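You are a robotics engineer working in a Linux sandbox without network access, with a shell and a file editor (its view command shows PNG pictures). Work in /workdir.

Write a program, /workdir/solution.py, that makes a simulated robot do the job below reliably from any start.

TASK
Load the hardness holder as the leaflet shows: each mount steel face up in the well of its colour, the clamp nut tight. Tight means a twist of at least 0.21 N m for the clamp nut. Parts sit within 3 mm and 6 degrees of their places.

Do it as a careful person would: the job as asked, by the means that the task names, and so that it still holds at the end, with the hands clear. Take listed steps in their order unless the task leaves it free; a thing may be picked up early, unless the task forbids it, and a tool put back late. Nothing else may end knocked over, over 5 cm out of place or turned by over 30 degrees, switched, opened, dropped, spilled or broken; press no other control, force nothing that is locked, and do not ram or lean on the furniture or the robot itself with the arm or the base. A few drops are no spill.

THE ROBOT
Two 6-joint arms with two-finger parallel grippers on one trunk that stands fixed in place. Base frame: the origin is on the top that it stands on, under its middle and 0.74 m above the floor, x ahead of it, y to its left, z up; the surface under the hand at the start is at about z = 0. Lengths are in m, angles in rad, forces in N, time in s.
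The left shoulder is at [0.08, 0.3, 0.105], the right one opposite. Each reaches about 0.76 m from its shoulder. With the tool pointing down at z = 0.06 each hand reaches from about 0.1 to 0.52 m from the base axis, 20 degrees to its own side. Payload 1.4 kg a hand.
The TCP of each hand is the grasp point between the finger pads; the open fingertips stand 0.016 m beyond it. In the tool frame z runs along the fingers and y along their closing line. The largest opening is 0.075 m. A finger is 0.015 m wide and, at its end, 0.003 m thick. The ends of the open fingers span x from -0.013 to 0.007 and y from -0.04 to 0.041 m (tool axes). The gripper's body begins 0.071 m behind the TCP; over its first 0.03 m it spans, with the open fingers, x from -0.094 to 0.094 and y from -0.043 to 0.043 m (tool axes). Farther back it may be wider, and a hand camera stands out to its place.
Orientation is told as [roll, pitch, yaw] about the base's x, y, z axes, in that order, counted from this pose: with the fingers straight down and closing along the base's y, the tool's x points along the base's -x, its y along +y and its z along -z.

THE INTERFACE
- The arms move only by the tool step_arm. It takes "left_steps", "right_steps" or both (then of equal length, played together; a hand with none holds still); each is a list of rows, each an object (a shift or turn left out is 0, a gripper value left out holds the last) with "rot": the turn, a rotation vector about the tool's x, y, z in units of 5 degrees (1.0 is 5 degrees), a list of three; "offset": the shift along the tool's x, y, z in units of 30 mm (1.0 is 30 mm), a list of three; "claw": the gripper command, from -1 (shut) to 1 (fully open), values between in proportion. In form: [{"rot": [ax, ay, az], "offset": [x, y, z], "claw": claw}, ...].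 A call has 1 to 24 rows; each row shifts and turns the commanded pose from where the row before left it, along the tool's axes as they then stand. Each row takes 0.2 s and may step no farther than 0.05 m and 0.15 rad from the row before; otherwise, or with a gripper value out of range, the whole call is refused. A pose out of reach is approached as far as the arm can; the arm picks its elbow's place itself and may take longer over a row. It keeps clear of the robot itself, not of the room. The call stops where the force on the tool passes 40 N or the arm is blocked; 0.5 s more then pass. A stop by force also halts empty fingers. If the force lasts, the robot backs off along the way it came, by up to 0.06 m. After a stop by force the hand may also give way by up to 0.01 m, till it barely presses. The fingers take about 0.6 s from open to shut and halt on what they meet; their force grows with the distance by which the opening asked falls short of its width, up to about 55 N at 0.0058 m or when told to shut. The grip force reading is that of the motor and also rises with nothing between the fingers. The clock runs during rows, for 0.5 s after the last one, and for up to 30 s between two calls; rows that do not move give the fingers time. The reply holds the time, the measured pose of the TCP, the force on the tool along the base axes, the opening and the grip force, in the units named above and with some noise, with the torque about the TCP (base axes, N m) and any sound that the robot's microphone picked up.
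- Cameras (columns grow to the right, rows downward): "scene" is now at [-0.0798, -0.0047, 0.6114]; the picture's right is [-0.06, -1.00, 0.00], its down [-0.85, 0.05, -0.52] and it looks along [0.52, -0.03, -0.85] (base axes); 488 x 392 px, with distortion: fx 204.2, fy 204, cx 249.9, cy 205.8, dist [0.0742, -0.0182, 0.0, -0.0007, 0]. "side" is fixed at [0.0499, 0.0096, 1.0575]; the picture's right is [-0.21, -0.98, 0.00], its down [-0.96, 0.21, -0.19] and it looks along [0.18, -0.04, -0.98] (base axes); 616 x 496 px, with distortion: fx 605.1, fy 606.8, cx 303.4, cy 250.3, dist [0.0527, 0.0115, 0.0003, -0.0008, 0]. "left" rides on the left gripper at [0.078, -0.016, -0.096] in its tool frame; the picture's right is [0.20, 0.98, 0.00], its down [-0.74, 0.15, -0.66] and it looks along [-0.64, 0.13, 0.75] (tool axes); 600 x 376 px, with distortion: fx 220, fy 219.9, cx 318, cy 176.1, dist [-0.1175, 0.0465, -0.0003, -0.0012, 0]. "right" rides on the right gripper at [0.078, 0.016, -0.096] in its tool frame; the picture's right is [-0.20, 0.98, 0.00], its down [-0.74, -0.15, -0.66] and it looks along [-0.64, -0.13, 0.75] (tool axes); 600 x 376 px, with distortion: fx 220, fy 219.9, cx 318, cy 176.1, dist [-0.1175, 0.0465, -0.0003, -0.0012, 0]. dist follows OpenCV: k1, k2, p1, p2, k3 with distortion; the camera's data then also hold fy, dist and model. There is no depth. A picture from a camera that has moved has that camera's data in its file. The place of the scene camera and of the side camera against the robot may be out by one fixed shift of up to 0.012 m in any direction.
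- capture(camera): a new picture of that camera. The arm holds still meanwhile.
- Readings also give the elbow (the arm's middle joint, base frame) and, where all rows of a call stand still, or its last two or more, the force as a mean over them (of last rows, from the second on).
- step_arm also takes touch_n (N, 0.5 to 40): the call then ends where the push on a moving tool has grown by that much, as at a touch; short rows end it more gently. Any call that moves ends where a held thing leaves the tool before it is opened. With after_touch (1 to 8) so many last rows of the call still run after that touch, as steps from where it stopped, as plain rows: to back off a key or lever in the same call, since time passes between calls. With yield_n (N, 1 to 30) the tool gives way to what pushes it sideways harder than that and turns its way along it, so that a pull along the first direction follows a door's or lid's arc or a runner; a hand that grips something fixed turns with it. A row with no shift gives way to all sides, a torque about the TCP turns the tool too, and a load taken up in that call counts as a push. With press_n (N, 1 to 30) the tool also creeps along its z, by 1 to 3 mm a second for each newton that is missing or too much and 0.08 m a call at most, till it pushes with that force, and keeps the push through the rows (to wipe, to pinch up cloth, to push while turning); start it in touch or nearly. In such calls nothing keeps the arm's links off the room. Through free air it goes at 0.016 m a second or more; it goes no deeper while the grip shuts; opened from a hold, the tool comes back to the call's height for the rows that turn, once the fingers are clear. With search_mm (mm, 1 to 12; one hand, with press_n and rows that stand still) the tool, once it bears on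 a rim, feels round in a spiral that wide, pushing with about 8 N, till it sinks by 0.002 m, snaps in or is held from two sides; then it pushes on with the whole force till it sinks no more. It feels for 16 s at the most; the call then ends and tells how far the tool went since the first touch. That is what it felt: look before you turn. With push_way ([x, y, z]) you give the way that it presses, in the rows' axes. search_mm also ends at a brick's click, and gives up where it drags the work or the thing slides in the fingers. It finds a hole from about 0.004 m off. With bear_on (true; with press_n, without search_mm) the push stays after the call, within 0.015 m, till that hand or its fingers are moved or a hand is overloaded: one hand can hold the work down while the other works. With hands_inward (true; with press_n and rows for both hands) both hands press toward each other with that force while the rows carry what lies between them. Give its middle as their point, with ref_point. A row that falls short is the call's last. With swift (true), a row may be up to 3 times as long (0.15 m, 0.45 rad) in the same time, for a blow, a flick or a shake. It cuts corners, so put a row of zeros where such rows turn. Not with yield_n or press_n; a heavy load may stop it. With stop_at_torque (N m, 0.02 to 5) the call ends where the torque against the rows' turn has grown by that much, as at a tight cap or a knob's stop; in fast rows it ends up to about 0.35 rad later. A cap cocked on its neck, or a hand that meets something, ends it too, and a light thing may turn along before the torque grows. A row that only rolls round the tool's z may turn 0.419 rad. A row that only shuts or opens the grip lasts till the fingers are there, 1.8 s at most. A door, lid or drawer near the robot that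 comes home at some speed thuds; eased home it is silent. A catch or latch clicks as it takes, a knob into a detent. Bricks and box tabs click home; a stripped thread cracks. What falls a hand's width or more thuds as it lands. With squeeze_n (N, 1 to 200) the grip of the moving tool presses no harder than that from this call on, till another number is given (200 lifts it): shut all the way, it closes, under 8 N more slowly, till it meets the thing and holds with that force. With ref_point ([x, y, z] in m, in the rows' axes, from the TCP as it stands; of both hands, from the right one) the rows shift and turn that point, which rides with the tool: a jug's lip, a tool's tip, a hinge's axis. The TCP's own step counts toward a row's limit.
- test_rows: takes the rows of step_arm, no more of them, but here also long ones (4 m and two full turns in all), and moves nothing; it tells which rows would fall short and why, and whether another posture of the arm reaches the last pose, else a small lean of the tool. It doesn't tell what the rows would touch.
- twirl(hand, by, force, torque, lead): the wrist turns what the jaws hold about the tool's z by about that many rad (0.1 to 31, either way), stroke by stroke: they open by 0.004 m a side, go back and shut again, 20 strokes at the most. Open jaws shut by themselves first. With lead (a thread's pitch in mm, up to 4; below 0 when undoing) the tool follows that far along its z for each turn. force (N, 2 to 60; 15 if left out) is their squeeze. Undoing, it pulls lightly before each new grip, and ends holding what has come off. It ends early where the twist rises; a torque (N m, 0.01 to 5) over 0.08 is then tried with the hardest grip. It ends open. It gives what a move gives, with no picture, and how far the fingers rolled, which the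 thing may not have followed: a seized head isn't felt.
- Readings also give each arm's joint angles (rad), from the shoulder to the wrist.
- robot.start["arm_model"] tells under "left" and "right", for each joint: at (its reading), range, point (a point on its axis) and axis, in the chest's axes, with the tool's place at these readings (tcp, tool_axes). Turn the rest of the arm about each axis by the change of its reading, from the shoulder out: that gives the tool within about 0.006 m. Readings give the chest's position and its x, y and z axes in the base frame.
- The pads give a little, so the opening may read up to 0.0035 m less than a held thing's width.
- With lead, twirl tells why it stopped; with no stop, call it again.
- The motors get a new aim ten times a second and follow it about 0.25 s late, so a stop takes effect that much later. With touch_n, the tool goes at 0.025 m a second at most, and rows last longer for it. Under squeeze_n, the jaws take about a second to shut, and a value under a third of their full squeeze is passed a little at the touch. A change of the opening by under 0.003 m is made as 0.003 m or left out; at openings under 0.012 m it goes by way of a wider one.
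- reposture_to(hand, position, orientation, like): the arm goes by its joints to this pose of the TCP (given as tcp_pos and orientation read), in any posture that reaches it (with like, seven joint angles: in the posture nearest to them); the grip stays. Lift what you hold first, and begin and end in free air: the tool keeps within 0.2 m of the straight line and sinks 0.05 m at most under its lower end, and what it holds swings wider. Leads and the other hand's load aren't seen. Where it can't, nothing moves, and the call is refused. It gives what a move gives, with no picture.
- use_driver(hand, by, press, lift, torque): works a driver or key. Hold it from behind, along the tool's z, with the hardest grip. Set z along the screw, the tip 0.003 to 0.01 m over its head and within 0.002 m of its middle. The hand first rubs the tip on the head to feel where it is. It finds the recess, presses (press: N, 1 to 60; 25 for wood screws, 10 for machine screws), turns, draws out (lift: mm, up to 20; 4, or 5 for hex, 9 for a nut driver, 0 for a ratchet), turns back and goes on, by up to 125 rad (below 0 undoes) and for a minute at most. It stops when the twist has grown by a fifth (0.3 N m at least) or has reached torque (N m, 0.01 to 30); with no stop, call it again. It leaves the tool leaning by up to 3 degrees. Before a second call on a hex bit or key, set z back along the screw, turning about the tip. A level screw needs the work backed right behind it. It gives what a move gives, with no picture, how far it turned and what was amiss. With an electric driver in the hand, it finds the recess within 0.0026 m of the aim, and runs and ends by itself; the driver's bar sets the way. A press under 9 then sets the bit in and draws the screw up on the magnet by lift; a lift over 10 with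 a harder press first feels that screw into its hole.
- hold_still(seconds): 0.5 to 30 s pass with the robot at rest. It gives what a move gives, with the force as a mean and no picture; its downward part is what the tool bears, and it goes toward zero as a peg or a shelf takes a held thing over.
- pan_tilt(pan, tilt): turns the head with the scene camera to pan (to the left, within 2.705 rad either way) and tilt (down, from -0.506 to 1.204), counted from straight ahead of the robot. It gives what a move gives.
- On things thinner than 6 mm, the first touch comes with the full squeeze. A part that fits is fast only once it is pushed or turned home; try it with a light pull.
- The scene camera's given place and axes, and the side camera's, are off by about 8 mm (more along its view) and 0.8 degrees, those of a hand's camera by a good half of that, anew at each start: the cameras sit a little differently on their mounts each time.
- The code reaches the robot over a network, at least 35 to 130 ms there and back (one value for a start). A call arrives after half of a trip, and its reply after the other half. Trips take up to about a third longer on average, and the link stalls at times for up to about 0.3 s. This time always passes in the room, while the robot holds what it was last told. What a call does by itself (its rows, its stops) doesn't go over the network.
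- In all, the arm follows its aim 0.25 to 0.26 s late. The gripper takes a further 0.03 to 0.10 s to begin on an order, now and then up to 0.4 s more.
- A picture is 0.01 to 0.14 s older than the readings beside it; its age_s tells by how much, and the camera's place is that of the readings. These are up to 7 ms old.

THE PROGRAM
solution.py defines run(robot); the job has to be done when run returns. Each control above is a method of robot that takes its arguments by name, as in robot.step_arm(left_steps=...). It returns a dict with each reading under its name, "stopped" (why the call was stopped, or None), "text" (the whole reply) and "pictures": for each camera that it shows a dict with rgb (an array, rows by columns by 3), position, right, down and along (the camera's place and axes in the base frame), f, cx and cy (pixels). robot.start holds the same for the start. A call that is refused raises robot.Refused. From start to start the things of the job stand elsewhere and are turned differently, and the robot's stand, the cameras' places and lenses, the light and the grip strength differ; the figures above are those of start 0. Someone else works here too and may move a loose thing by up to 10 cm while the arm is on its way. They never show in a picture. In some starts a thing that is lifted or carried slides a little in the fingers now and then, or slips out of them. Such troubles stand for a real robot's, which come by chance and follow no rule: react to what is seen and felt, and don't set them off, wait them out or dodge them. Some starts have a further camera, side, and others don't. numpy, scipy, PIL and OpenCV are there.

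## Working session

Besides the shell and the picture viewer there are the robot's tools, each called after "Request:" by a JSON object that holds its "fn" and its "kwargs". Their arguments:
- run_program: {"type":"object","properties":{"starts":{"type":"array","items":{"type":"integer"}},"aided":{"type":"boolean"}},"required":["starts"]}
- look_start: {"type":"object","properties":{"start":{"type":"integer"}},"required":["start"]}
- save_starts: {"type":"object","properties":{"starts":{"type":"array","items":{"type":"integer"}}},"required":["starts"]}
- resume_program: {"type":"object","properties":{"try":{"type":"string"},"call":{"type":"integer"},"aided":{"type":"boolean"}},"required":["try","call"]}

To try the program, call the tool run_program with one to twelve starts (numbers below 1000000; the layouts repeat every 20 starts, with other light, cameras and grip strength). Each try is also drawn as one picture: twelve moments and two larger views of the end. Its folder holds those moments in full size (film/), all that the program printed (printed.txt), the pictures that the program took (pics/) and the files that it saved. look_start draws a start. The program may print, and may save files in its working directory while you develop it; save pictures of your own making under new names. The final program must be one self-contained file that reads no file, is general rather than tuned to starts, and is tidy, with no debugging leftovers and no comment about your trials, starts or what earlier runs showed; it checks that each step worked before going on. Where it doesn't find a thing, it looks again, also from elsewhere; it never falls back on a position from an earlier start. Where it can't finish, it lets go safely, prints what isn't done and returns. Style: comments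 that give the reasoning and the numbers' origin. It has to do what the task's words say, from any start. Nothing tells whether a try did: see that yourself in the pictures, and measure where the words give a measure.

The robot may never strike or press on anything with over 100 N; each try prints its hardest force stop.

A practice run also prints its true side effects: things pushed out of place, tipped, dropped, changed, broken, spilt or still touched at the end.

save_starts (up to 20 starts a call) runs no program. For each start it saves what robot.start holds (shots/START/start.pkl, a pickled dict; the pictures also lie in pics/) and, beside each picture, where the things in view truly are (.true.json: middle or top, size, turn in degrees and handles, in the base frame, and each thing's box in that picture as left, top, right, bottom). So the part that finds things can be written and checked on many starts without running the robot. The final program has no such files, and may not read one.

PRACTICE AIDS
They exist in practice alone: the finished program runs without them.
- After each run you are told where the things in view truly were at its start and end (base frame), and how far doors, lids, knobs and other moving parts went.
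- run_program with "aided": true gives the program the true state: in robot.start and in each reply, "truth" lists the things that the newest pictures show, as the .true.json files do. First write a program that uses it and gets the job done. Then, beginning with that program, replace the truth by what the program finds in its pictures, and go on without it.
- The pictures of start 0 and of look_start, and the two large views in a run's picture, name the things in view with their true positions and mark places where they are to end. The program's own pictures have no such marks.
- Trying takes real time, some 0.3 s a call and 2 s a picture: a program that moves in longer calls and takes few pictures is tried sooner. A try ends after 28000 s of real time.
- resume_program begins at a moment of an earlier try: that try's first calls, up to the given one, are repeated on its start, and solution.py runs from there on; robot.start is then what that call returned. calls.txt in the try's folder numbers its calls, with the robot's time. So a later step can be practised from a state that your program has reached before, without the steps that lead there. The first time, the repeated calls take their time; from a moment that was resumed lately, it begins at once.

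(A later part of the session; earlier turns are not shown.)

```bash
cd /workdir && ls && wc -l src/*.py && cat src/a_geom.py src/b_vision.py
```

```text
__pycache__
build.sh
devlog.py
e2.py
e3.py
e4.py
e5.py
e6.py
explib.py
fing0.py
fing1.py
geo1.py
geo10.py
geo2.py
geo3.py
geo4.py
geo5.py
geo6.py
geo7.py
geo8.py
geo9.py
kin.py
kin0.py
lib.py
mock.py
mont.py
pics
replay.py
runs
shots
show.py
solution.py
src
start0
t1.py
t2.py
t3.py
t4.py
t5.py
v
vis0.py
  122 src/a_geom.py
  132 src/b_vision.py
  206 src/c_world.py
  390 src/d_arm.py
   82 src/e_track.py
  113 src/g_plan.py
 1045 total
"""Load the hardness holder as its leaflet shows.

Order of work: six mounts, two guide pins, window cover, washer, clamp nut.

The arms are soft and their readings are off by degrees, so nothing is done on readings alone.
Each hand camera is calibrated against its own fingers, and every picture is matched against the
known edges of the holder and its board. That keeps an error model of each arm up to date, and a
part, the fingers and the part's seat are always measured in one and the same picture.

Unless said otherwise, lengths are in m and poses are in the holder's frame: origin on the table
under the stud, x towards the leaflet, z up. Sizes of things were measured in camera pictures.
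"""
import itertools

import cv2
import numpy as np
from scipy.spatial.transform import Rotation

# ------------------------------------------------------------------------------------------------
# Geometry and kinematics
# ------------------------------------------------------------------------------------------------

UP = np.array([0., 0., 1.])
DOWN = np.diag([-1., 1., -1.])      # tool axes with the fingers down and closing along y
SIDE = {'left': 1, 'right': -1}

# The chain of robot.start['arm_model'], written as six turns about coordinate axes, each followed
# by a link. The limits are the model's ranges in these angles, less a margin for the joints' lag.
JOINT_AXES = (2, 1, 1, 1, 0, 2)
LINKS = np.array([[.02, 0, 0], [0, 0, .264], [.245, 0, .06], [0, 0, -.074], [0, 0, 0],
                  [-.044, 0, -.1663]])
JOINT_LOW = np.array([-2.3, -1.47, -1.48, -3.04, -1.47, -2.0])
JOINT_HIGH = np.array([2.3, 1.99, 1.0, -.085, 1.47, 2.0])


def unit(v):
    return v / (np.linalg.norm(v, axis=-1, keepdims=True) + 1e-12)


def wrap(angle, period=2 * np.pi):
    return (angle + period / 2) % period - period / 2


def turn(axis, angle):
    """Rotation matrices about a coordinate axis, for any array of angles."""
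    c, s = np.cos(angle), np.sin(angle)
    i, j = (axis + 1) % 3, (axis + 2) % 3
    R = np.zeros(np.shape(angle) + (3, 3))
    R[..., axis, axis] = 1
    R[..., i, i], R[..., i, j], R[..., j, i], R[..., j, j] = c, -s, s, c
    return R


def rotation(vector):
    return cv2.Rodrigues(np.array(vector, float))[0]


def rotation_vector(R):
    return Rotation.from_matrix(R).as_rotvec()


def apply(R, v):
    return np.einsum('...ij,...j->...i', R, v)


def transposed(R):
    return np.swapaxes(R, -1, -2)


def tipped_to(axis):
    """The smallest rotation that takes the vertical to this axis."""
    across = np.cross(UP, axis) + [1e-9, 0, 0]
    return rotation(unit(across) * np.arccos(np.clip(axis[2], -1, 1)))


def chain(q):
    """Tool pose, joint places and joint axes from the arm's shoulder, for arrays of postures."""
    p, R, places, axes = np.zeros(q.shape[:-1] + (3,)), np.eye(3), [], []
    for j, axis in enumerate(JOINT_AXES):
        R = R @ turn(axis, q[..., j])
        places.append(p)
        axes.append(R[..., axis])
        p = p + R @ LINKS[j]
    return p, R @ DOWN, np.stack(places, -2), np.stack(axes, -2)


def inverse(p, R):
    """Elbow-up joint angles for tool poses, and how far (m) each lies inside the arm's reach."""
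    wrist = p - R @ DOWN @ LINKS[5]
    swing = np.arctan2(wrist[..., 1], wrist[..., 0])
    M = turn(2, -swing) @ R @ DOWN
    pitch = np.arctan2(M[..., 0, 2], M[..., 2, 2])
    u = np.hypot(wrist[..., 0], wrist[..., 1]) - LINKS[0, 0] - LINKS[3, 2] * np.sin(pitch)
    v = wrist[..., 2] - LINKS[3, 2] * np.cos(pitch)
    upper, fore, d = LINKS[1, 2], np.linalg.norm(LINKS[2]), np.hypot(u, v)
    lift = np.arctan2(u, v) - np.arccos(np.clip(
        (upper ** 2 + d ** 2 - fore ** 2) / (2 * upper * d), -1, 1))
    elbow = np.arccos(np.clip((d ** 2 - upper ** 2 - fore ** 2) / (2 * upper * fore), -1, 1)) \
        - np.arctan2(LINKS[2, 0], LINKS[2, 2])
    q = np.stack([swing, lift, elbow, pitch - lift - elbow,
                  -np.arcsin(np.clip(M[..., 1, 2], -1, 1)),
                  np.arctan2(M[..., 1, 0], M[..., 1, 1])], -1)
    return q, upper + fore - d


def joint_margin(q):
    return np.minimum(q - JOINT_LOW, JOINT_HIGH - q).min(-1)


def gravity_torques(q):
    """Rough joint loads (N m); they only give the shape of the links' sag, whose size is fitted."""
    _, R, places, axes = chain(q)
    centres = [(places[..., j, :] + places[..., j + 1, :]) / 2 for j in (1, 2, 3)]
    centres += [places[..., 4, :] + depth * R[..., 2] for depth in (.02, .07)]
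    torques = np.zeros(q.shape)
    for link, (centre, mass) in enumerate(zip(centres, (1.3, 1.0, .4, .35, .6)), 2):
        arm = centre[..., None, :] - places[..., :link, :]
        torques[..., :link] += 9.81 * mass * (axes[..., :link, 1] * arm[..., 0]
                                              - axes[..., :link, 0] * arm[..., 1])
    return torques


# ------------------------------------------------------------------------------------------------
# Fitting known edges to pictures
# ------------------------------------------------------------------------------------------------
# An edge model is an array of rows: point (3), tangent (3), and the colour step (3) that is met on
# crossing from the tangent's left to its right as the camera sees it. A step of zero means "any".

ANY = (0, 0, 0)


def arc(centre, radius, angles, step=ANY):
    c, s = np.cos(angles), np.sin(angles)
    return np.c_[centre + radius * np.c_[c, s, 0 * c], -s, c, 0 * c, np.tile(step, (len(c), 1))]


def circle(centre, radius, count, step=ANY):
    return arc(centre, radius, np.arange(count) * 2 * np.pi / count, step)


def line(a, b, count, step=ANY, ends=(.05, .95)):
    along = np.subtract(b, a)
    return np.c_[a + np.linspace(*ends, count)[:, None] * along,
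                 np.tile([*unit(along), *step], (count, 1))]


def moved(edges, p, R):
    return np.c_[edges[:, :3] @ R.T + p, edges[:, 3:6] @ R.T, edges[:, 6:]]


class View:
    """A picture with its lens, its camera's pose (p, R) and a mask of what the gripper hides."""

    def __init__(self, picture):
        self.image = cv2.GaussianBlur(picture['rgb'].astype(np.float32), (0, 0), .7)
        self.size = np.array(self.image.shape[1::-1])
        self.focal = np.array([picture['f'], picture.get('fy', picture['f'])], float)
        self.centre = np.array([picture['cx'], picture['cy']], float)
        self.dist = np.array(picture.get('dist', np.zeros(5)), float)
        self.p = np.array(picture['position'], float)
        axes = np.array([picture['right'], picture['down'], picture['along']]).T
        self.R = Rotation.from_matrix(axes).as_matrix()
        self.mask = np.zeros(self.image.shape[:2], np.uint8)

    def project(self, points):
        local = (points - self.p) @ self.R
        xy = np.clip(local[..., :2] / np.maximum(local[..., 2:], 1e-3), -3, 3)
        x, y = xy[..., 0], xy[..., 1]
        k1, k2, p1, p2, k3 = self.dist
        r2 = x * x + y * y
        radial = 1 + r2 * (k1 + r2 * (k2 + r2 * k3))
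        return self.centre + self.focal * np.stack(
            [x * radial + 2 * p1 * x * y + p2 * (r2 + 2 * x * x),
             y * radial + p1 * (r2 + 2 * y * y) + 2 * p2 * x * y], -1)

    def sample(self, pixels, image=None):
        pixels = np.clip(pixels, -9, 9999).astype(np.float32)
        return cv2.remap(self.image if image is None else image, pixels[..., 0], pixels[..., 1],
                         cv2.INTER_LINEAR, borderMode=cv2.BORDER_REPLICATE)

    def shows(self, points, border=3):
        """Which points lie in the picture and not behind the gripper."""
        pixels = self.project(points)
        inside = ((pixels > border) & (pixels < self.size - 1 - border)).all(-1)
        inside &= (points - self.p) @ self.R[:, 2] > .02
        column, row = np.moveaxis(np.clip(pixels + .5, 0, self.size - 1).astype(int), -1, 0)
        return inside & (self.mask[row, column] == 0)

    def normals(self, edges):
        pixels = self.project(edges[:, :3])
        along = unit(self.project(edges[:, :3] + 1e-4 * edges[:, 3:6]) - pixels)
        return pixels, np.c_[-along[:, 1], along[:, 0]]

    def plan_view(self, low, high, z, pitch):
        """The picture redrawn on the level plane z: the grid's points and their colours."""
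        x, y = np.meshgrid(*[np.arange(a, b, pitch) for a, b in zip(low, high)], indexing='ij')
        points = np.stack([x, y, np.full(x.shape, z)], -1)
        return points, self.sample(self.project(points))

    def find_edges(self, pixels, normals, steps, reach):
        """Offset (px) along each normal to the likeliest edge within reach, and its strength."""
        offsets = np.arange(-reach - 1, reach + 1.01, .5)
        strips = self.sample(pixels[:, None] + offsets[:, None] * normals[:, None])
        change = strips[:, 2:] - strips[:, :-2]
        slope = np.where(steps.any(1)[:, None], np.einsum('ijk,ik->ij', change, unit(steps)),
                         np.linalg.norm(change, axis=2))
        before, here, after = slope[:, :-2], slope[:, 1:-1], slope[:, 2:]
        offsets = offsets[2:-2]
        merit = ((here >= before) & (here > after) & (here > 0)) * np.sqrt(np.abs(here)) \
            * np.exp(-.5 * (offsets / reach) ** 2)
        best = np.arange(len(pixels)), merit.argmax(1)
        a, b, c = before[best], here[best], after[best]
        peak = offsets[best[1]] + .25 * np.clip((a - c) / (a - 2 * b + c - 1e-6), -1, 1)
        return peak, np.where(merit.max(1) > 0, b, 0)


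class Fit:
    """Robust Gauss-Newton fit of an edge model to a picture.

    model(z) gives the edges for parameters z, which are scaled to a unit normal prior; it may move
    the view's camera as well. usable(points) tells which points can be seen. The search narrows
    through the given reaches (px). Afterwards `support` is the share of usable points that lie on
    an edge, and the camera stands where model(self.z) puts it.
    """

    def __init__(self, view, model, count, reaches, usable=None, start=None):
        self.z = np.zeros(count) if start is None else start
        self.information, self.support, self.used = np.eye(count), 0., 0
        for reach in reaches:
            edges = model(self.z)
            seen = (usable or view.shows)(edges[:, :3])
            self.used, self.in_view = seen.sum(), seen.mean()
            if self.used < 6:
                self.support = 0.
                return
            pixels, normals = view.normals(edges[seen])
            offset, strength = view.find_edges(pixels, normals, edges[seen, 6:], reach)
            J = np.stack([((view.project(model(self.z + 1e-3 * e)[seen, :3]) - pixels)
                           * normals).sum(1) * 1e3 for e in np.eye(count)], 1)
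            # Picture grain makes steps of up to about 3 grey levels a pixel; 10 is a clear edge.
            trust = (strength > 3) * strength ** 2 / (strength ** 2 + 100)
            change = np.zeros(count)
            for scale in reach * np.array([.6, .4, .25, .25]):
                miss = offset - J @ change
                weight = trust / (1 + (miss / scale) ** 2) ** 2
                self.information = J.T @ (J * weight[:, None]) + np.eye(count)
                change += np.linalg.solve(self.information,
                                          J.T @ (weight * miss) - change - self.z)
            self.z = self.z + change
            self.support = np.mean(np.exp(-.5 * ((offset - J @ change) / .8) ** 2)
                                   * np.clip((strength - 2) / 5, 0, 1))
        model(self.z)
```

```bash
cd /workdir && cat src/c_world.py src/e_track.py
```

```text
# ------------------------------------------------------------------------------------------------
# The holder, its board and the parts
# ------------------------------------------------------------------------------------------------

# Boxes as (low x, low y, high x, high y, top).
BOARD = (-.0898, -.33, .1595, .33, .010)
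PLATE = (-.08, -.085, .08, .085, .030)
# Upright cylinders as (x, y, radius, top): the stud, two empty pin stands and the washer's stand.
STUD = (0., 0., .005, .079)
STANDS = [(.085, .14, .0108, .0205), (.085, .20, .0108, .0205), (-.05, .265, .0108, .018)]
WELL_CIRCLE, RING_INNER, RING_OUTER, WELL_FLOOR = .054, .0162, .0216, .020
PIN_CIRCLE, PIN_HOLE, PIN_FLOOR = .066, .0065, .016
# The wells' colours (RGB), counter-clockwise from 30 degrees.
COLOURS = {'green': (60, 160, 90), 'blue': (70, 120, 200), 'yellow': (240, 200, 60),
           'white': (240, 240, 240), 'black': (40, 40, 40), 'red': (210, 70, 70)}
WELLS = {name: turn(2, np.radians(30 + 60 * k)) @ [WELL_CIRCLE, 0, PLATE[4]]
         for k, name in enumerate(COLOURS)}
PLATE_GREY = 80
COVER_RADIUS, COVER_PLATE, WINDOW, BORE = .078, .005, .0127, .0056
BRIGHT_RINGS = [name for name in COLOURS if name != 'black']


def fixture_edges(eye):
    """The edges of holder and board that stand out cleanly when seen from this place."""
    edges = []
    for name in BRIGHT_RINGS:
        step = np.subtract(COLOURS[name], PLATE_GREY)
        edges += [circle(WELLS[name], RING_OUTER, 40, -step),
                  circle(WELLS[name], RING_INNER, 28, step)]
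    # Only edges that fall away from the camera: at the others a side face and its shadow blur
    # together. The board is grey and the table is brown, hence a step from blue to red.
    for (x0, y0, x1, y1, top), step, spacing in ((PLATE, ANY, .006), (BOARD, (1, 0, -1), .007)):
        corners = np.array([[x1, y1, top], [x0, y1, top], [x0, y0, top], [x1, y0, top]])
        for a, b in zip(corners, np.roll(corners, -1, 0)):
            if unit(np.cross(b - a, UP)) @ (eye - a) < -.005:
                edges.append(line(a, b, int(np.linalg.norm(b - a) / spacing), step))
    for x, y, radius, top in STANDS[:2]:
        away = np.arctan2(y - eye[1], x - eye[0])
        edges.append(arc([x, y, top], radius, away + np.linspace(-1.3, 1.3, 10), (-1, -1, -1)))
    return np.vstack(edges)


def inside(box, xy, margin=0.):
    return ((xy[..., :2] > np.subtract(box[:2], margin))
            & (xy[..., :2] < np.add(box[2:4], margin))).all(-1)


def ground(xy):
    """Height of the plate, the board or the table at these places."""
    return np.where(inside(PLATE, xy), PLATE[4], np.where(inside(BOARD, xy), BOARD[4], 0.))


def behind_cylinder(eye, points, centre, axis, radius, height):
    """Which points a cylinder hides from the eye."""
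    start, rays = eye - centre, points - eye
    rise = rays @ axis
    caps = (np.array([[-.5], [.5]]) * height - start @ axis) / np.where(rise == 0, 1e-9, rise)
    enter, leave = np.maximum(caps.min(0), 0), np.minimum(caps.max(0), .995)
    start, rays = start - (start @ axis) * axis, rays - rise[:, None] * axis
    nearest = np.clip(-(rays @ start) / ((rays ** 2).sum(1) + 1e-12), enter, leave)
    return (enter < leave) & (np.linalg.norm(start + nearest[:, None] * rays, axis=1) < radius)


def behind_plate(eye, points):
    low, high = np.array([*PLATE[:2], 0]), np.array([*PLATE[2:4], PLATE[4] - .001])
    faces = (np.array([low, high])[:, None] - eye) / (points - eye + 1e-12)
    return faces.min(0).max(1) < np.minimum(faces.max(0).min(1), .99)


class Part:
    """A loose part. Its pose (p, R) has p in its middle and z along its axis; None if unknown."""

    def __init__(self, name, kind, radius, height, colour):
        self.name, self.kind, self.radius, self.height = name, kind, radius, height
        self.colour = colour
        self.p = self.R = None
        self.seated = False

    def solids(self):
        """The cylinders that it is made of: middle's height in its own frame, radius, height."""
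        if self.kind == 'cover':
            return [((COVER_PLATE - self.height) / 2, COVER_RADIUS, COVER_PLATE),
                    (0., self.radius, self.height)]
        return [(0., self.radius, self.height)]

    def rise(self, R):
        """Height of its middle over its lowest point."""
        cosine = np.abs(R[..., 2, 2])
        return self.radius * np.sqrt(np.maximum(1 - cosine ** 2, 0)) + self.height / 2 * cosine


class World:
    """What is known of the parts, and the two questions asked of it: hidden? and how clear?"""

    def __init__(self):
        self.mounts = [Part(name + ' mount', 'mount', .015, .020, name) for name in COLOURS]
        self.pins = [Part(name + ' guide pin', 'pin', .006, .034, 'brass')
                     for name in ('first', 'second')]
        self.cover = Part('window cover', 'cover', .017, .020, 'white')    # the size of its boss
        self.washer = Part('washer', 'washer', .014, .004, 'brass')
        self.nut = Part('clamp nut', 'nut', .0165, .016, 'black')
        self.parts = self.mounts + self.pins + [self.cover, self.washer, self.nut]
        self.posts = [STUD] + STANDS

    def cylinders(self, but=()):
        """Middle, axis, radius and height of everything round."""
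        for x, y, radius, top in self.posts:
            yield np.array([x, y, top / 2]), UP, radius, top
        for part in self.parts:
            if part.p is not None and part not in but:
                for z, radius, height in part.solids():
                    yield part.p + z * part.R[:, 2], part.R[:, 2], radius, height

    def hidden(self, eye, points, but=()):
        hidden = behind_plate(eye, points)
        for centre, axis, radius, height in self.cylinders(but):
            # A point on the cylinder's own rim is not behind it.
            own = np.linalg.norm(np.cross(points - centre, axis), axis=1) - radius
            own = (np.abs(own) < 3e-4) & (np.abs((points - centre) @ axis) < height / 2 + 3e-4)
            hidden |= behind_cylinder(eye, points, centre, axis, radius + .0015, height) & ~own
        return hidden

    def clearance(self, points, but=()):
        """Distance of points from the nearest thing, below zero inside it.

        Height counts double: it is held more surely than place, and a touch from above is mild.
        """
        def gap(aside, above):
            return np.where((aside > 0) & (above > 0), np.hypot(aside, 2 * above),
                            np.maximum(aside, 2 * above))

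        x, y, z = np.moveaxis(points, -1, 0)
        # The leaflet stands 2 cm or more behind the board and leans back by 27 degrees.
        clear = np.minimum(2 * z, BOARD[2] + .02 + .5 * z - x)
        for x0, y0, x1, y1, top in (BOARD, PLATE):
            aside = np.maximum(np.maximum(x0 - x, x - x1), np.maximum(y0 - y, y - y1))
            clear = np.minimum(clear, gap(aside, z - top))
        for centre, axis, radius, height in self.cylinders(but):
            offset = points - centre
            along = offset @ axis
            aside = np.sqrt(np.maximum((offset ** 2).sum(-1) - along ** 2, 0)) - radius
            if abs(axis[2]) > .98:
                clear = np.minimum(clear, gap(aside, offset[..., 2] - height / 2))
            else:
                clear = np.minimum(clear, np.maximum(aside, np.abs(along) - height / 2))
        return clear


def over_clutter(points):
    """Height of points over the heaps of cloth that may lie 5 cm or more off the board's ends."""
    beyond = np.abs(points[..., 1]) - BOARD[3] - .05
    return points[..., 2] - np.minimum(1.5 * beyond, np.where(points[..., 1] > 0, .15, .06))


def find_rings(view, low, high, yaws, slack):
    """Look for the five bright rings in their pattern, over the given stretch of the table.

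    Each ring may lie up to `slack` grid steps off its place in the pattern. Gives the rings'
    middles, the pattern's turn and a merit from 0 to 1.
    """
    pitch = .002
    points, image = view.plan_view(low, high, PLATE[4], pitch)
    radius = np.hypot(*np.mgrid[-13:14, -13:14]) * pitch
    off = np.abs(radius - (RING_INNER + RING_OUTER) / 2)
    band, beside = off < .0025, (off > .004) & (off < .008)
    ringness = cv2.filter2D(image, -1, (band / band.sum() - beside / beside.sum()))
    ringness *= view.shows(points)[..., None]
    maps = []
    for name in BRIGHT_RINGS:
        # Only the part of the response that has the ring's own colour counts.
        own = ringness @ unit(np.subtract(COLOURS[name], PLATE_GREY))
        own = np.maximum(own - np.sqrt(np.maximum((ringness ** 2).sum(-1) - own ** 2, 0)), 0)
        maps.append((own / (own + 20)).astype(np.float32))
    window = np.ones((2 * slack + 1,) * 2)
    loose = [cv2.dilate(m, window) for m in maps]
    best = (-1,)
    for yaw in yaws:
        shifts = [np.round((turn(2, yaw) @ WELLS[name])[:2] / pitch).astype(int)
                  for name in BRIGHT_RINGS]
        total = np.mean([np.roll(m, -shift, (0, 1)) for m, shift in zip(loose, shifts)], 0)
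        if total.max() > best[0]:
            best = total.max(), yaw, np.add(np.unravel_index(total.argmax(), total.shape), shifts)
    merit, yaw, cells = best
    middles = []
    for m, cell in zip(maps, cells):
        near = (cell + np.argwhere(window) - slack) % m.shape
        middles.append(points[tuple(near[m[tuple(near.T)].argmax()])])
    return np.array(middles), yaw, merit


def locate_holder(picture):
    """The holder's place and turn in the robot's frame from a scene picture, or None."""
    view = View(picture)
    middles, yaw, merit = find_rings(view, (.05, -.5), (.65, .5), np.radians(range(0, 360, 3)), 1)
    if merit < .25:
        return None
    pattern = np.array([WELLS[name] for name in BRIGHT_RINGS])
    origin = (middles - pattern @ turn(2, yaw).T).mean(0)
    edges = fixture_edges(turn(2, -yaw) @ (view.p - origin))

    def pose(z):
        return origin + [.005 * z[0], .005 * z[1], 0], turn(2, yaw + .05 * z[2])

    return pose(Fit(view, lambda z: moved(edges, *pose(z)), 3, (4, 3, 2, 2)).z)


# ------------------------------------------------------------------------------------------------
# Measuring a part in a picture
# ------------------------------------------------------------------------------------------------

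def outline(part, eye):
    """The part's visible edges in its own frame, for an eye given in that frame."""
    radius, half = part.radius, part.height / 2
    bearing, aside = np.arctan2(eye[1], eye[0]), np.hypot(eye[0], eye[1])
    # The side faces the eye within `spread` of its bearing.
    spread = np.arccos(min(radius / max(aside, 1e-6), 1))
    count = 12 if radius < .01 else 28
    edges = []
    if part.kind == 'cover':
        top = COVER_PLATE - half
        far = bearing + np.pi + np.linspace(-1.4, 1.4, 40)
        near = bearing + np.linspace(-1.4, 1.4, 10)
        edges = [arc([0, 0, top], COVER_RADIUS, far),
                 arc([0, 0, -half], COVER_RADIUS, far[::2] - np.pi), arc([0, 0, half], BORE, near)]
        edges += [arc(well * [1, 1, 0] + top * UP, WINDOW, near) for well in WELLS.values()]
        edges += [arc([x, 0, top], PIN_HOLE, near) for x in (-PIN_CIRCLE, PIN_CIRCLE)]
        return np.vstack(edges)
    for end in (1, -1):
        # The rims are chamfered by 0.5 mm.
        centre, rim = [0, 0, end * (half - .0002)], radius - .0001
        if end * eye[2] > half:
            edges.append(circle(centre, rim, count))
        else:
            edges.append(arc(centre, rim, bearing + spread * np.linspace(-.9, .9, count // 2)))
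    # Seen from along the axis, the sides shrink to nothing.
    sides = int(part.height * aside / np.linalg.norm(eye) / .0025)
    for angle in (bearing - spread, bearing + spread)[:2 * (sides > 1)]:
        foot = radius * np.array([np.cos(angle), np.sin(angle), 0])
        edges.append(line(foot - half * UP, foot + half * UP, sides, ends=(.12, .88)))
    return np.vstack(edges)


def refit(view, world, part, pose, shifts, turns, reaches=(4, 3, 2, 2)):
    """Fit the part near a pose. It may move by about these shifts (m) and turns (rad)."""
    p, R = pose
    shifts, turns = np.reshape(shifts, (-1, 3)), np.reshape(turns, (-1, 3))
    edges = outline(part, R.T @ (view.p - p))

    def pose_at(z):
        return p + z[:len(shifts)] @ shifts, rotation(z[len(shifts):] @ turns) @ R

    def usable(points):
        return view.shows(points) & ~world.hidden(view.p, points, [part])

    fit = Fit(view, lambda z: moved(edges, *pose_at(z)), len(shifts) + len(turns), reaches, usable)
    fit.p, fit.R = pose_at(fit.z)
    return fit


def steel_face(view, part, p, R):
    """Look for the steel on the end of a mount that faces the camera.

    The steel is a bolt cut lengthwise: a T, 19 mm long, with a head of 17 by 5 mm and a shank 9 mm
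    wide. Gives the share of the face's colour variance that a T explains, and the mount's axes if
    this is the steel face: z out of it and x from the bolt's head to its end.
    """
    if (view.p - p) @ R[:, 2] < 0:
        R = R @ DOWN
    grid = np.mgrid[-.0125:.0126:.0005, -.0125:.0126:.0005].reshape(2, -1).T
    grid = grid[np.linalg.norm(grid, axis=1) < .0128]
    points = p + np.c_[grid, np.full(len(grid), part.height / 2)] @ R.T
    seen = view.shows(points)
    if seen.mean() < .7 or unit(view.p - p) @ R[:, 2] < .3:
        return None, R
    grid, colours = grid[seen], view.sample(view.project(points[seen])[None])[0]
    colours = colours - colours.mean(0)
    angles = np.radians(np.arange(0, 360, 2))
    along = np.outer(np.cos(angles), grid[:, 0]) + np.outer(np.sin(angles), grid[:, 1])
    across = np.abs(np.outer(np.cos(angles), grid[:, 1]) - np.outer(np.sin(angles), grid[:, 0]))
    depth = np.maximum(np.minimum(.0095 - np.abs(along), .0045 - across),
                       np.minimum(.0025 - np.abs(along + .007), .0085 - across))
    shape = np.tanh(depth / .0008)
    shape = unit(shape - shape.mean(1, keepdims=True))
    # A floor of 4 grey levels keeps the grain of a plain face from counting as a pattern.
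    share = ((shape @ colours) ** 2).sum(1) / ((colours ** 2).sum() + 16 * colours.size)
    return share.max(), R @ turn(2, angles[share.argmax()])
```

```bash
cd /workdir && cat src/d_arm.py
```

```text
# ------------------------------------------------------------------------------------------------
# An arm that knows where its fingers truly are
# ------------------------------------------------------------------------------------------------

WIDEST = .075
# The right hand's camera as specified (columns: right, down, along); the left is its mirror image.
CAMERA_PLACE = np.array([.078, .016, -.096])
CAMERA_AXES = np.array([[-.2030, .9792, 0], [-.7386, -.1530, -.6566], [-.6429, -.1332, .7543]]).T
# Corners of the two fingers, as x, y outwards from the pad, z. In order: tip, two kinks and root
# of the outer front edge; both ends of the back edge; both ends of the inner front edge.
FINGERS = 1e-3 * np.array([
    [[6.5, 2.4, 14.6], [6.7, 7.3, -13.7], [6.7, 24.7, -55.5], [8.4, 23.6, -62.1],
     [-10.3, -.3, 8.3], [-48., 1.4, -41.6], [6.3, -.7, 11.8], [6.1, 3.5, -62.1]],
    [[6.6, 2.5, 14.6], [6.6, 7.4, -13.2], [6.2, 23.2, -50.2], [4.7, 24.8, -62.9],
     [-6.9, -.1, 12.], [-51.3, 2.2, -38.1], [4.5, .4, 15.], [5.5, 4.5, -62.]]])
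# The finger's cross-sections for clearance, as z, back x, thickness.
FINGER_SECTIONS = 1e-3 * np.array([[15, -5, 3], [8, -10, 4], [0, -16, 5], [-14, -27, 7.5],
                                   [-28, -38, 14], [-42, -49, 20], [-60, -52, 25]])
# The hand as balls (x, y, z, radius), sized to agree with what test_rows calls meeting the body.
HAND_BALLS = np.array([[0, .03, 0, .011], [0, -.03, 0, .011], [-.02, .04, -.05, .026],
                       [-.02, -.04, -.05, .026], [-.038, .029, -.085, .058],
                       [-.038, -.029, -.085, .058], [.07, 0, -.11, .033], [-.044, 0, -.166, .035],
                       [-.044, 0, -.24, .055]])

# A joint stays behind its aim by about this much (rad) when moving up or down; refined as it moves.
JOINT_LAG = 1e-3 * np.array([[7, 20, 21, 24, 19, 15], [-7, -24, -21, -25, -19, -15]])
BACKLASH = .0022
# The unknowns of an arm's error model and their spread: joint zeros, sag per load at joints 2 to 5,
# shift of the base, shift and turn of the tool, and a rest that changes from posture to posture.
ZEROS, SAG, BASE, TOOL, TOOL_TURN, REST = (
    slice(*ends) for ends in itertools.pairwise((0, 6, 10, 13, 16, 19, 25)))
ERROR_SPREAD = 1e-3 * np.array([20, 25, 25, 50, 50, 50, 1.5, 3, 8, 8, 10, 10, 5, 1, 1, 1, 5, 5, 5,
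                                2, 3, 3, 6, 6, 6])
USUAL_SAG = 1e-3 * np.array([1, 3, 12, 12])


class Interrupted(Exception):
    """A move ended early, so the step that it belonged to has to begin again."""


def gripper_points(gap):
    """Points on the fingers, and on the body and the camera behind them, in the tool's frame."""
    fingers = [(x, side * (gap / 2 + out), z) for z, back, thick in FINGER_SECTIONS
               for side in (1, -1) for x, out in ((.007, 0), (.007, thick), (back, 0),
                                                  (back / 2, thick / 2))]
    body = [(x, y, z) for x, wide in ((-.094, .043), (-.045, .062), (0, .062), (.045, .043),
                                      (.094, .043))
            for y in (-wide, 0, wide) for z in (-.071, -.11)]
    return np.array(fingers), np.array(body)


def as_rows(p, R):
    """The rows of step_arm that lead through these poses."""
    shifts = apply(transposed(R[:-1]), p[1:] - p[:-1]) / .03
    turns = rotation_vector(transposed(R[:-1]) @ R[1:]) / np.radians(5)
    return [{'offset': shift.tolist(), 'rot': rot.tolist()} for shift, rot in zip(shifts, turns)]


class Arm:
    """One arm with its gripper and camera. Postures q are joint readings; poses are true ones."""

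    def __init__(self, robot, hand, world, origin, heading):
        self.robot, self.hand, self.world, self.side = robot, hand, world, SIDE[hand]
        self.shoulder = np.array([.06, .3 * self.side, .105])    # in the robot's frame
        self.heading, self.foot = heading.T, heading.T @ (self.shoulder - origin)
        self.lag, self.play, self.q = JOINT_LAG.copy(), np.zeros(6), None
        self.read(robot.start)
        self.aim, self.in_step = self.q.copy(), True    # the commanded posture, and if it is sure
        self.barred = []                    # postures that the robot has refused
        self.held = self.grip = None        # the part in the fingers and its pose in the tool
        self.anchored = False
        # The readings are nearly right in the start posture, whatever the joints' zeros are.
        tip, _, places, axes = chain(self.q)
        spread = np.diag(ERROR_SPREAD)
        spread[BASE, ZEROS] = -self.heading @ np.cross(axes, tip - places).T * ERROR_SPREAD[ZEROS]
        self.errors, self.covariance = np.zeros(len(spread)), spread @ spread.T
        self.errors[SAG] = USUAL_SAG
        self.errors[BASE] = self.heading @ tip + self.foot - self.pose()[0]
        self.q_seen = self.q
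        mirror = np.diag([1, -self.side, 1])
        self.camera_place = mirror @ CAMERA_PLACE
        self.camera_axes = Rotation.from_matrix(
            mirror @ CAMERA_AXES @ np.diag([-self.side, 1, 1])).as_matrix()
        # A picture tells where the tool was read when it was taken, through the nominal mount.
        view, (tip, R) = View(robot.start['pictures'][hand]), chain(self.q)[:2]
        self.nominal = (self.camera_place, view.R.T @ R,
                        view.p - R @ self.camera_place - tip - self.shoulder)

    # -- the error model --

    def read(self, reply):
        def reading(name):
            return np.array(reply[self.hand + '_' + name], float)

        self.note(reading('tcp_pos'),
                  Rotation.from_euler('xyz', reading('orientation')).as_matrix() @ DOWN)
        self.gap, self.reply = float(reading('finger_gap')), reply
        self.force, self.torque = reading('contact_force'), reading('torque')

    def note(self, p, R):
        """Take in a reading of the tool's pose, given in the robot's frame."""
        q = inverse(p - self.shoulder, R)[0]
        if self.q is not None:
            self.play = np.clip(self.play + (q - self.q) / BACKLASH, -1, 1)
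        self.q = q

    def offsets(self, errors, torques, play):
        """True joint angles less their readings."""
        return (errors[ZEROS] + errors[REST] + np.r_[0, errors[SAG], 0] * torques
                - BACKLASH * play)

    def pose(self, q=None, errors=None, torques=None):
        """The tool's true pose, now or in other postures."""
        q, play = (self.q, self.play) if q is None else (q, 0)
        errors = self.errors if errors is None else errors
        torques = gravity_torques(q) if torques is None else torques
        p, R = chain(q + self.offsets(errors, torques, play))[:2]
        return ((p + R @ errors[TOOL]) @ self.heading.T + self.foot + errors[BASE],
                self.heading @ R @ rotation(errors[TOOL_TURN]))

    def solve(self, p, R):
        """Postures for true tool poses, and how far (about rad) each keeps from the limits."""
        R = self.heading.T @ R @ rotation(-self.errors[TOOL_TURN])
        p = (p - self.foot - self.errors[BASE]) @ self.heading - R @ self.errors[TOOL]
        q, spare = inverse(p, R)
        q = q - self.offsets(self.errors, gravity_torques(q), 0)
        return q, np.minimum(joint_margin(q), 20 * (spare - .006))

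    # -- seeing --

    def finger_corners(self):
        return (FINGERS + [0, self.gap / 2, 0]) * [[[1, -self.side, 1]], [[1, self.side, 1]]]

    def calibrate_camera(self, picture):
        """Find how the camera sits on the gripper, from the outline of the open fingers."""
        view = View(picture)
        edges = np.vstack([line(corners[a], corners[b], count, ends=ends)
                           for corners in self.finger_corners()
                           for a, b, count, ends in ((1, 0, 8, (.05, .9)), (2, 1, 10, (.1, .9)),
                                                     (3, 2, 3, (.2, .8)), (4, 5, 14, (.05, .9)),
                                                     (6, 4, 3, (.15, .85)))])
        view.p, view.R = self.camera_place, self.camera_axes
        # The mount is off by up to 12 mm, which is many pixels so near: try all shifts first.
        shifts = np.array(list(itertools.product(np.arange(-.014, .0141, .002), repeat=3)))
        pixels, normals = view.project(edges[:, :3] - shifts[:, None]), view.normals(edges)[1]
        soft = cv2.GaussianBlur(view.image, (0, 0), 1.2)
        slope = np.linalg.norm(view.sample(pixels + normals, soft)
                               - view.sample(pixels - normals, soft), axis=-1)
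        shift = shifts[(slope / (slope + 12)).mean(1).argmax()]

        def model(z):
            view.p = self.camera_place + .005 * z[:3]
            view.R = self.camera_axes @ rotation(.005 * z[3:])
            return edges

        Fit(view, model, 6, (4, 3, 2, 2), start=np.r_[shift / .005, 0, 0, 0])
        self.camera_place, self.camera_axes = view.p, view.R

    def mask_gripper(self, view):
        view.p, view.R = self.camera_place, self.camera_axes
        for corners in self.finger_corners():
            back_root = corners[5] * [1, 1, 0] + [0, 0, -.07]
            for faces in (corners[[0, 1, 4, 5, 6, 7]], [*corners[[1, 2, 3, 5, 7]], back_root]):
                outline = cv2.convexHull(view.project(np.array(faces)).round().astype(np.int32))
                cv2.fillConvexPoly(view.mask, outline, 1)
        view.mask[int(view.project(np.array([-.05, 0, -.045]))[1]):] = 1
        view.mask = cv2.dilate(view.mask, np.ones((7, 7)))

    def look(self):
        """Take a picture, and let holder and board in it correct the arm's error model."""
        view = View(self.robot.capture(camera=self.hand)['pictures'][self.hand])
        place, axes, shift = self.nominal
        self.note(view.p - view.R @ axes @ place - shift, view.R @ axes)
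        self.mask_gripper(view)
        # The rest error is forgotten over a move of about 0.3 rad, and a little at every picture.
        fade = np.ones(len(self.errors))
        fade[REST] = .9 * np.exp(-np.linalg.norm(self.q - self.q_seen) / .3)
        self.errors, self.q_seen = self.errors * fade, self.q
        self.covariance = (self.covariance * np.outer(fade, fade)
                           + np.diag((1 - fade ** 2 + 1e-5) * ERROR_SPREAD ** 2))
        spread, torques = np.linalg.cholesky(self.covariance), gravity_torques(self.q)

        def place_camera(z):
            p, R = self.pose(errors=self.errors + spread @ z, torques=torques)
            view.p, view.R = p + R @ self.camera_place, R @ self.camera_axes

        def model(z):
            place_camera(z)
            return edges

        def usable(points):
            near = np.linalg.norm(points - view.p, axis=1) < .5
            return view.shows(points) & near & ~self.world.hidden(view.p, points)

        start, reaches = np.zeros(len(spread)), (5, 3, 2, 2)
        place_camera(start)
        self.carry_along()
        edges = fixture_edges(view.p)
        if not self.anchored:
            start, reaches = self.first_guess(view, place_camera), (8, 6, 4, 3, 2, 2)
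        fit = Fit(view, model, len(spread), reaches, usable, start)
        view.trusted = fit.support > .45 and fit.used > (30 if self.anchored else 200)
        view.fit = fit
        if view.trusted:
            self.errors = self.errors + spread @ fit.z
            self.covariance = spread @ np.linalg.solve(fit.information, spread.T)
            self.anchored = True
        place_camera(np.zeros(len(spread)))
        self.carry_along()
        return view

    def first_guess(self, view, place_camera):
        """At first the camera may be off by 7 degrees: start from the pattern of the rings."""
        middles = find_rings(view, (-.16, -.16), (.16, .16), np.radians(range(-12, 13, 3)), 3)[0]
        pixels = view.project(middles)
        pattern = np.array([WELLS[name] for name in BRIGHT_RINGS])

        def miss(z):
            place_camera(z)
            return (view.project(pattern) - pixels).ravel() / 2     # good to about 2 px

        z = np.zeros(len(self.errors))
        for _ in range(5):
            now = miss(z)
            J = np.stack([(miss(z + 1e-3 * e) - now) * 1e3 for e in np.eye(len(z))], 1)
            z = z - np.linalg.solve(J.T @ J + np.eye(len(z)), J.T @ now + z)
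        return z

    def carry_along(self):
        if self.held:
            p, R = self.pose()
            self.held.p, self.held.R = p + R @ self.grip[0], R @ self.grip[1]

    # -- moving --

    def rows_to(self, aim, stride):
        """Rows that take the commanded pose to this posture, straight in the joints."""
        for count in itertools.count(1):
            rows = as_rows(*chain(np.linspace(self.aim, aim, count + 1))[:2])
            if all(.03 * np.linalg.norm(row['offset']) < stride
                   and np.radians(5) * np.linalg.norm(row['rot']) < .145 for row in rows):
                self.aim = aim
                return rows

    def send(self, rows, gap=None, **options):
        if gap is not None:
            rows = [dict(row, claw=float(np.clip(2 * gap / WIDEST - 1, -1, 1))) for row in rows]
        for first in range(0, len(rows), 24):
            reply = self.robot.step_arm(**{self.hand + '_steps': rows[first:first + 24]}, **options)
            self.read(reply)
            self.carry_along()
            if reply['stopped'] or 'out of reach' in reply['text']:
                self.aim, self.in_step = self.q, False
                if not reply['stopped']:
                    self.barred.append(self.q)
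                raise Interrupted(reply['stopped'] or 'out of reach')

    def follow(self, postures, stride=.035, gap=None, free=True, rest=2):
        """Go through these postures, leading each joint by what friction will hold it back.

        `stride` is the longest row, which sets the speed. In `free` air the lags are learnt anew.
        """
        rows, q, lead = [], self.q, self.aim - self.q
        travelled = np.zeros(6)
        for posture in postures:
            step = posture - q
            moving = np.abs(step) > .0012
            new_lead = np.where(moving, np.where(step > 0, self.lag[0], self.lag[1]), lead)
            # Wind the joints up first, so that they all set off together.
            if np.abs(new_lead - lead).max() > .01:
                rows += self.rows_to(q + lead + .9 * (new_lead - lead), .045)
            q, lead = np.where(moving, posture, q), new_lead
            travelled = np.where(moving, step + travelled * (travelled * step > 0), travelled)
            rows += self.rows_to(q + lead, stride)
        self.send(rows + [{}] * rest, gap)
        if free:
            for j in np.flatnonzero(np.abs(travelled) > .003):
                way = int(travelled[j] < 0)
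                seen = np.clip(self.aim[j] - self.q[j] - JOINT_LAG[way, j], -.02, .02)
                self.lag[way, j] += .6 * (JOINT_LAG[way, j] + seen - self.lag[way, j])

    def glide(self, p, R, **options):
        """Move the tool to a pose near by, along a straight line."""
        p0, R0 = self.pose()
        count = 1 + int(np.linalg.norm(p - p0) / .03)
        turned = rotation_vector(R0.T @ R)
        shares = np.arange(1, count + 1) / count
        q = self.solve(p0 + shares[:, None] * (p - p0),
                       R0 @ Rotation.from_rotvec(shares[:, None] * turned).as_matrix())[0]
        # A joint that sets off the other way must first take up its backlash.
        q = q + BACKLASH * np.clip((q - self.q) / BACKLASH + self.play, -1, 1)
        self.follow(np.clip(q, JOINT_LOW, JOINT_HIGH), **options)

    def set_fingers(self, gap, **options):
        self.send([{}] * 3, gap, **options)

    def own_clearance(self, q):
        """Roughly how far postures keep the hand from the robot, which refuses to touch itself."""
        p, R, places, _ = chain(q)
        balls = p[..., None, :] + HAND_BALLS[:, :3] @ transposed(R) + self.shoulder
        other = self.shoulder * [1, -1, 1]
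        rods = [(self.shoulder * [1, 1, 0], self.shoulder, .044), (other - UP, other + UP, .06),
                (places[..., 1:2, :] + self.shoulder, places[..., 2:3, :] + self.shoulder, .038),
                ([-.03, 0, 0], [-.03, 0, .055], .065), ([-.03, 0, 0], [-.1, 0, .6], .05)]
        clear = np.inf
        for a, b, radius in rods:
            along, offset = np.subtract(b, a), balls - a
            share = np.clip((offset * along).sum(-1) / (along ** 2).sum(-1), 0, 1)
            clear = np.minimum(clear, np.linalg.norm(offset - share[..., None] * along, axis=-1)
                               - radius - HAND_BALLS[:, 3])
        clear = clear.min(-1)
        for barred in self.barred:
            clear = np.minimum(clear, .15 * np.linalg.norm(q - barred, axis=-1) - .04)
        return clear

    def clearances(self, q, gap, but=(), load=None):
        """For postures: how clear the fingers are, the rest of the hand, and both of the cloth.

        `load` gives further points that ride with the tool, and `but` names parts to leave out.
        """
        p, R = self.pose(q)
        fingers, body = gripper_points(gap)
        if load is not None:
            body = np.vstack([body, load])
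        fingers, body = (p[..., None, :] + points @ transposed(R) for points in (fingers, body))
        return (self.world.clearance(fingers, but).min(-1),
                np.minimum(self.world.clearance(body, but).min(-1), self.own_clearance(q) + .008),
                np.minimum(over_clutter(fingers).min(-1), over_clutter(body).min(-1)))

    def allows(self, postures):
        """Ask the robot about a way that comes near its own body."""
        way = np.vstack([self.aim, postures])
        samples = np.vstack([np.linspace(a, b, 24 // len(postures) + 1)[1:]
                             for a, b in zip(way, way[1:])])
        if self.own_clearance(samples).min() > .04:
            return True
        rows = as_rows(*chain(np.vstack([self.aim, samples]))[:2])
        return 'fall short' not in self.robot.test_rows(**{self.hand + '_steps': rows})['text']

    def resync(self):
        """After a stop the commanded pose is unknown. Naming one outright settles it again."""
        p, R = self.pose()
        aim = np.clip(self.solve(p + .005 * UP, R)[0], JOINT_LOW, JOINT_HIGH)
        p, R = chain(aim)[:2]
        self.read(self.robot.reposture_to(
            hand=self.hand, position=list(p + self.shoulder),
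            orientation=list(Rotation.from_matrix(R @ DOWN).as_euler('xyz')),
            like=list(self.reply[self.hand + '_joint angles'])))
        self.aim, self.in_step = aim, True

    def load(self):
        """Points on the rim of the held part, in the tool's frame."""
        if not self.held:
            return None
        rims = [circle([0, 0, z - height / 2], radius, 8 if radius < .02 else 24)
                for z, radius, height in self.held.solids()]
        return moved(np.vstack(rims), *self.grip)[:, :3]

    def travel(self, goal, gap=None, beyond=()):
        """Go to a posture: up, across at the lowest height that is clear, and down.

        The robot has to allow the postures `beyond` as well, which are to follow.
        """
        p, R = self.pose(np.array([self.q, goal]))
        load, wide = self.load(), max(self.gap, gap or 0)
        hand = np.vstack([*gripper_points(wide)] + ([load] if self.held else []))
        bottom = (p[:, None] + hand @ transposed(R))[..., 2].min(1)
        ways = []
        # 55 mm passes over a standing pin even where nobody knew of one. Swinging out by way of a
        # wider circle keeps the turning hand off the arm's own foot.
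        for out, level in itertools.product((0, .06, .12), (.055, .075, .095, .12, .15, .18)):
            lifted = p + np.maximum(level - bottom, 0)[:, None] * UP
            start, end = self.solve(lifted, R)[0]
            wider = self.solve(lifted + out * unit((p - self.foot) * [1, 1, 0]), R)[0]
            way = np.clip([start, *wider[:2 * (out > 0)], end], JOINT_LOW, JOINT_HIGH)
            samples = np.vstack([np.linspace(a, b, 14) for a, b in zip(way, way[1:])])
            fingers, rest, clutter = self.clearances(samples, wide, [self.held], load)
            clear = np.minimum(np.minimum(fingers, rest), clutter + .02)
            # The ends are given, so their want of room counts only by its share of the way.
            cramped = np.maximum(.025 - clear, 0)
            ways.append((cramped.max() + cramped.mean() + .03 * level + .03 * out, way))
            if not cramped.any():
                break
        for _, way in sorted(ways, key=lambda entry: entry[0])[:6]:
            if self.allows([*way, goal, *beyond]):
                return self.follow([*way, goal], stride=.03 if self.held else .045, gap=gap)
        self.barred.append([goal, *beyond][-1])
        raise Interrupted('the robot would meet itself')
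```

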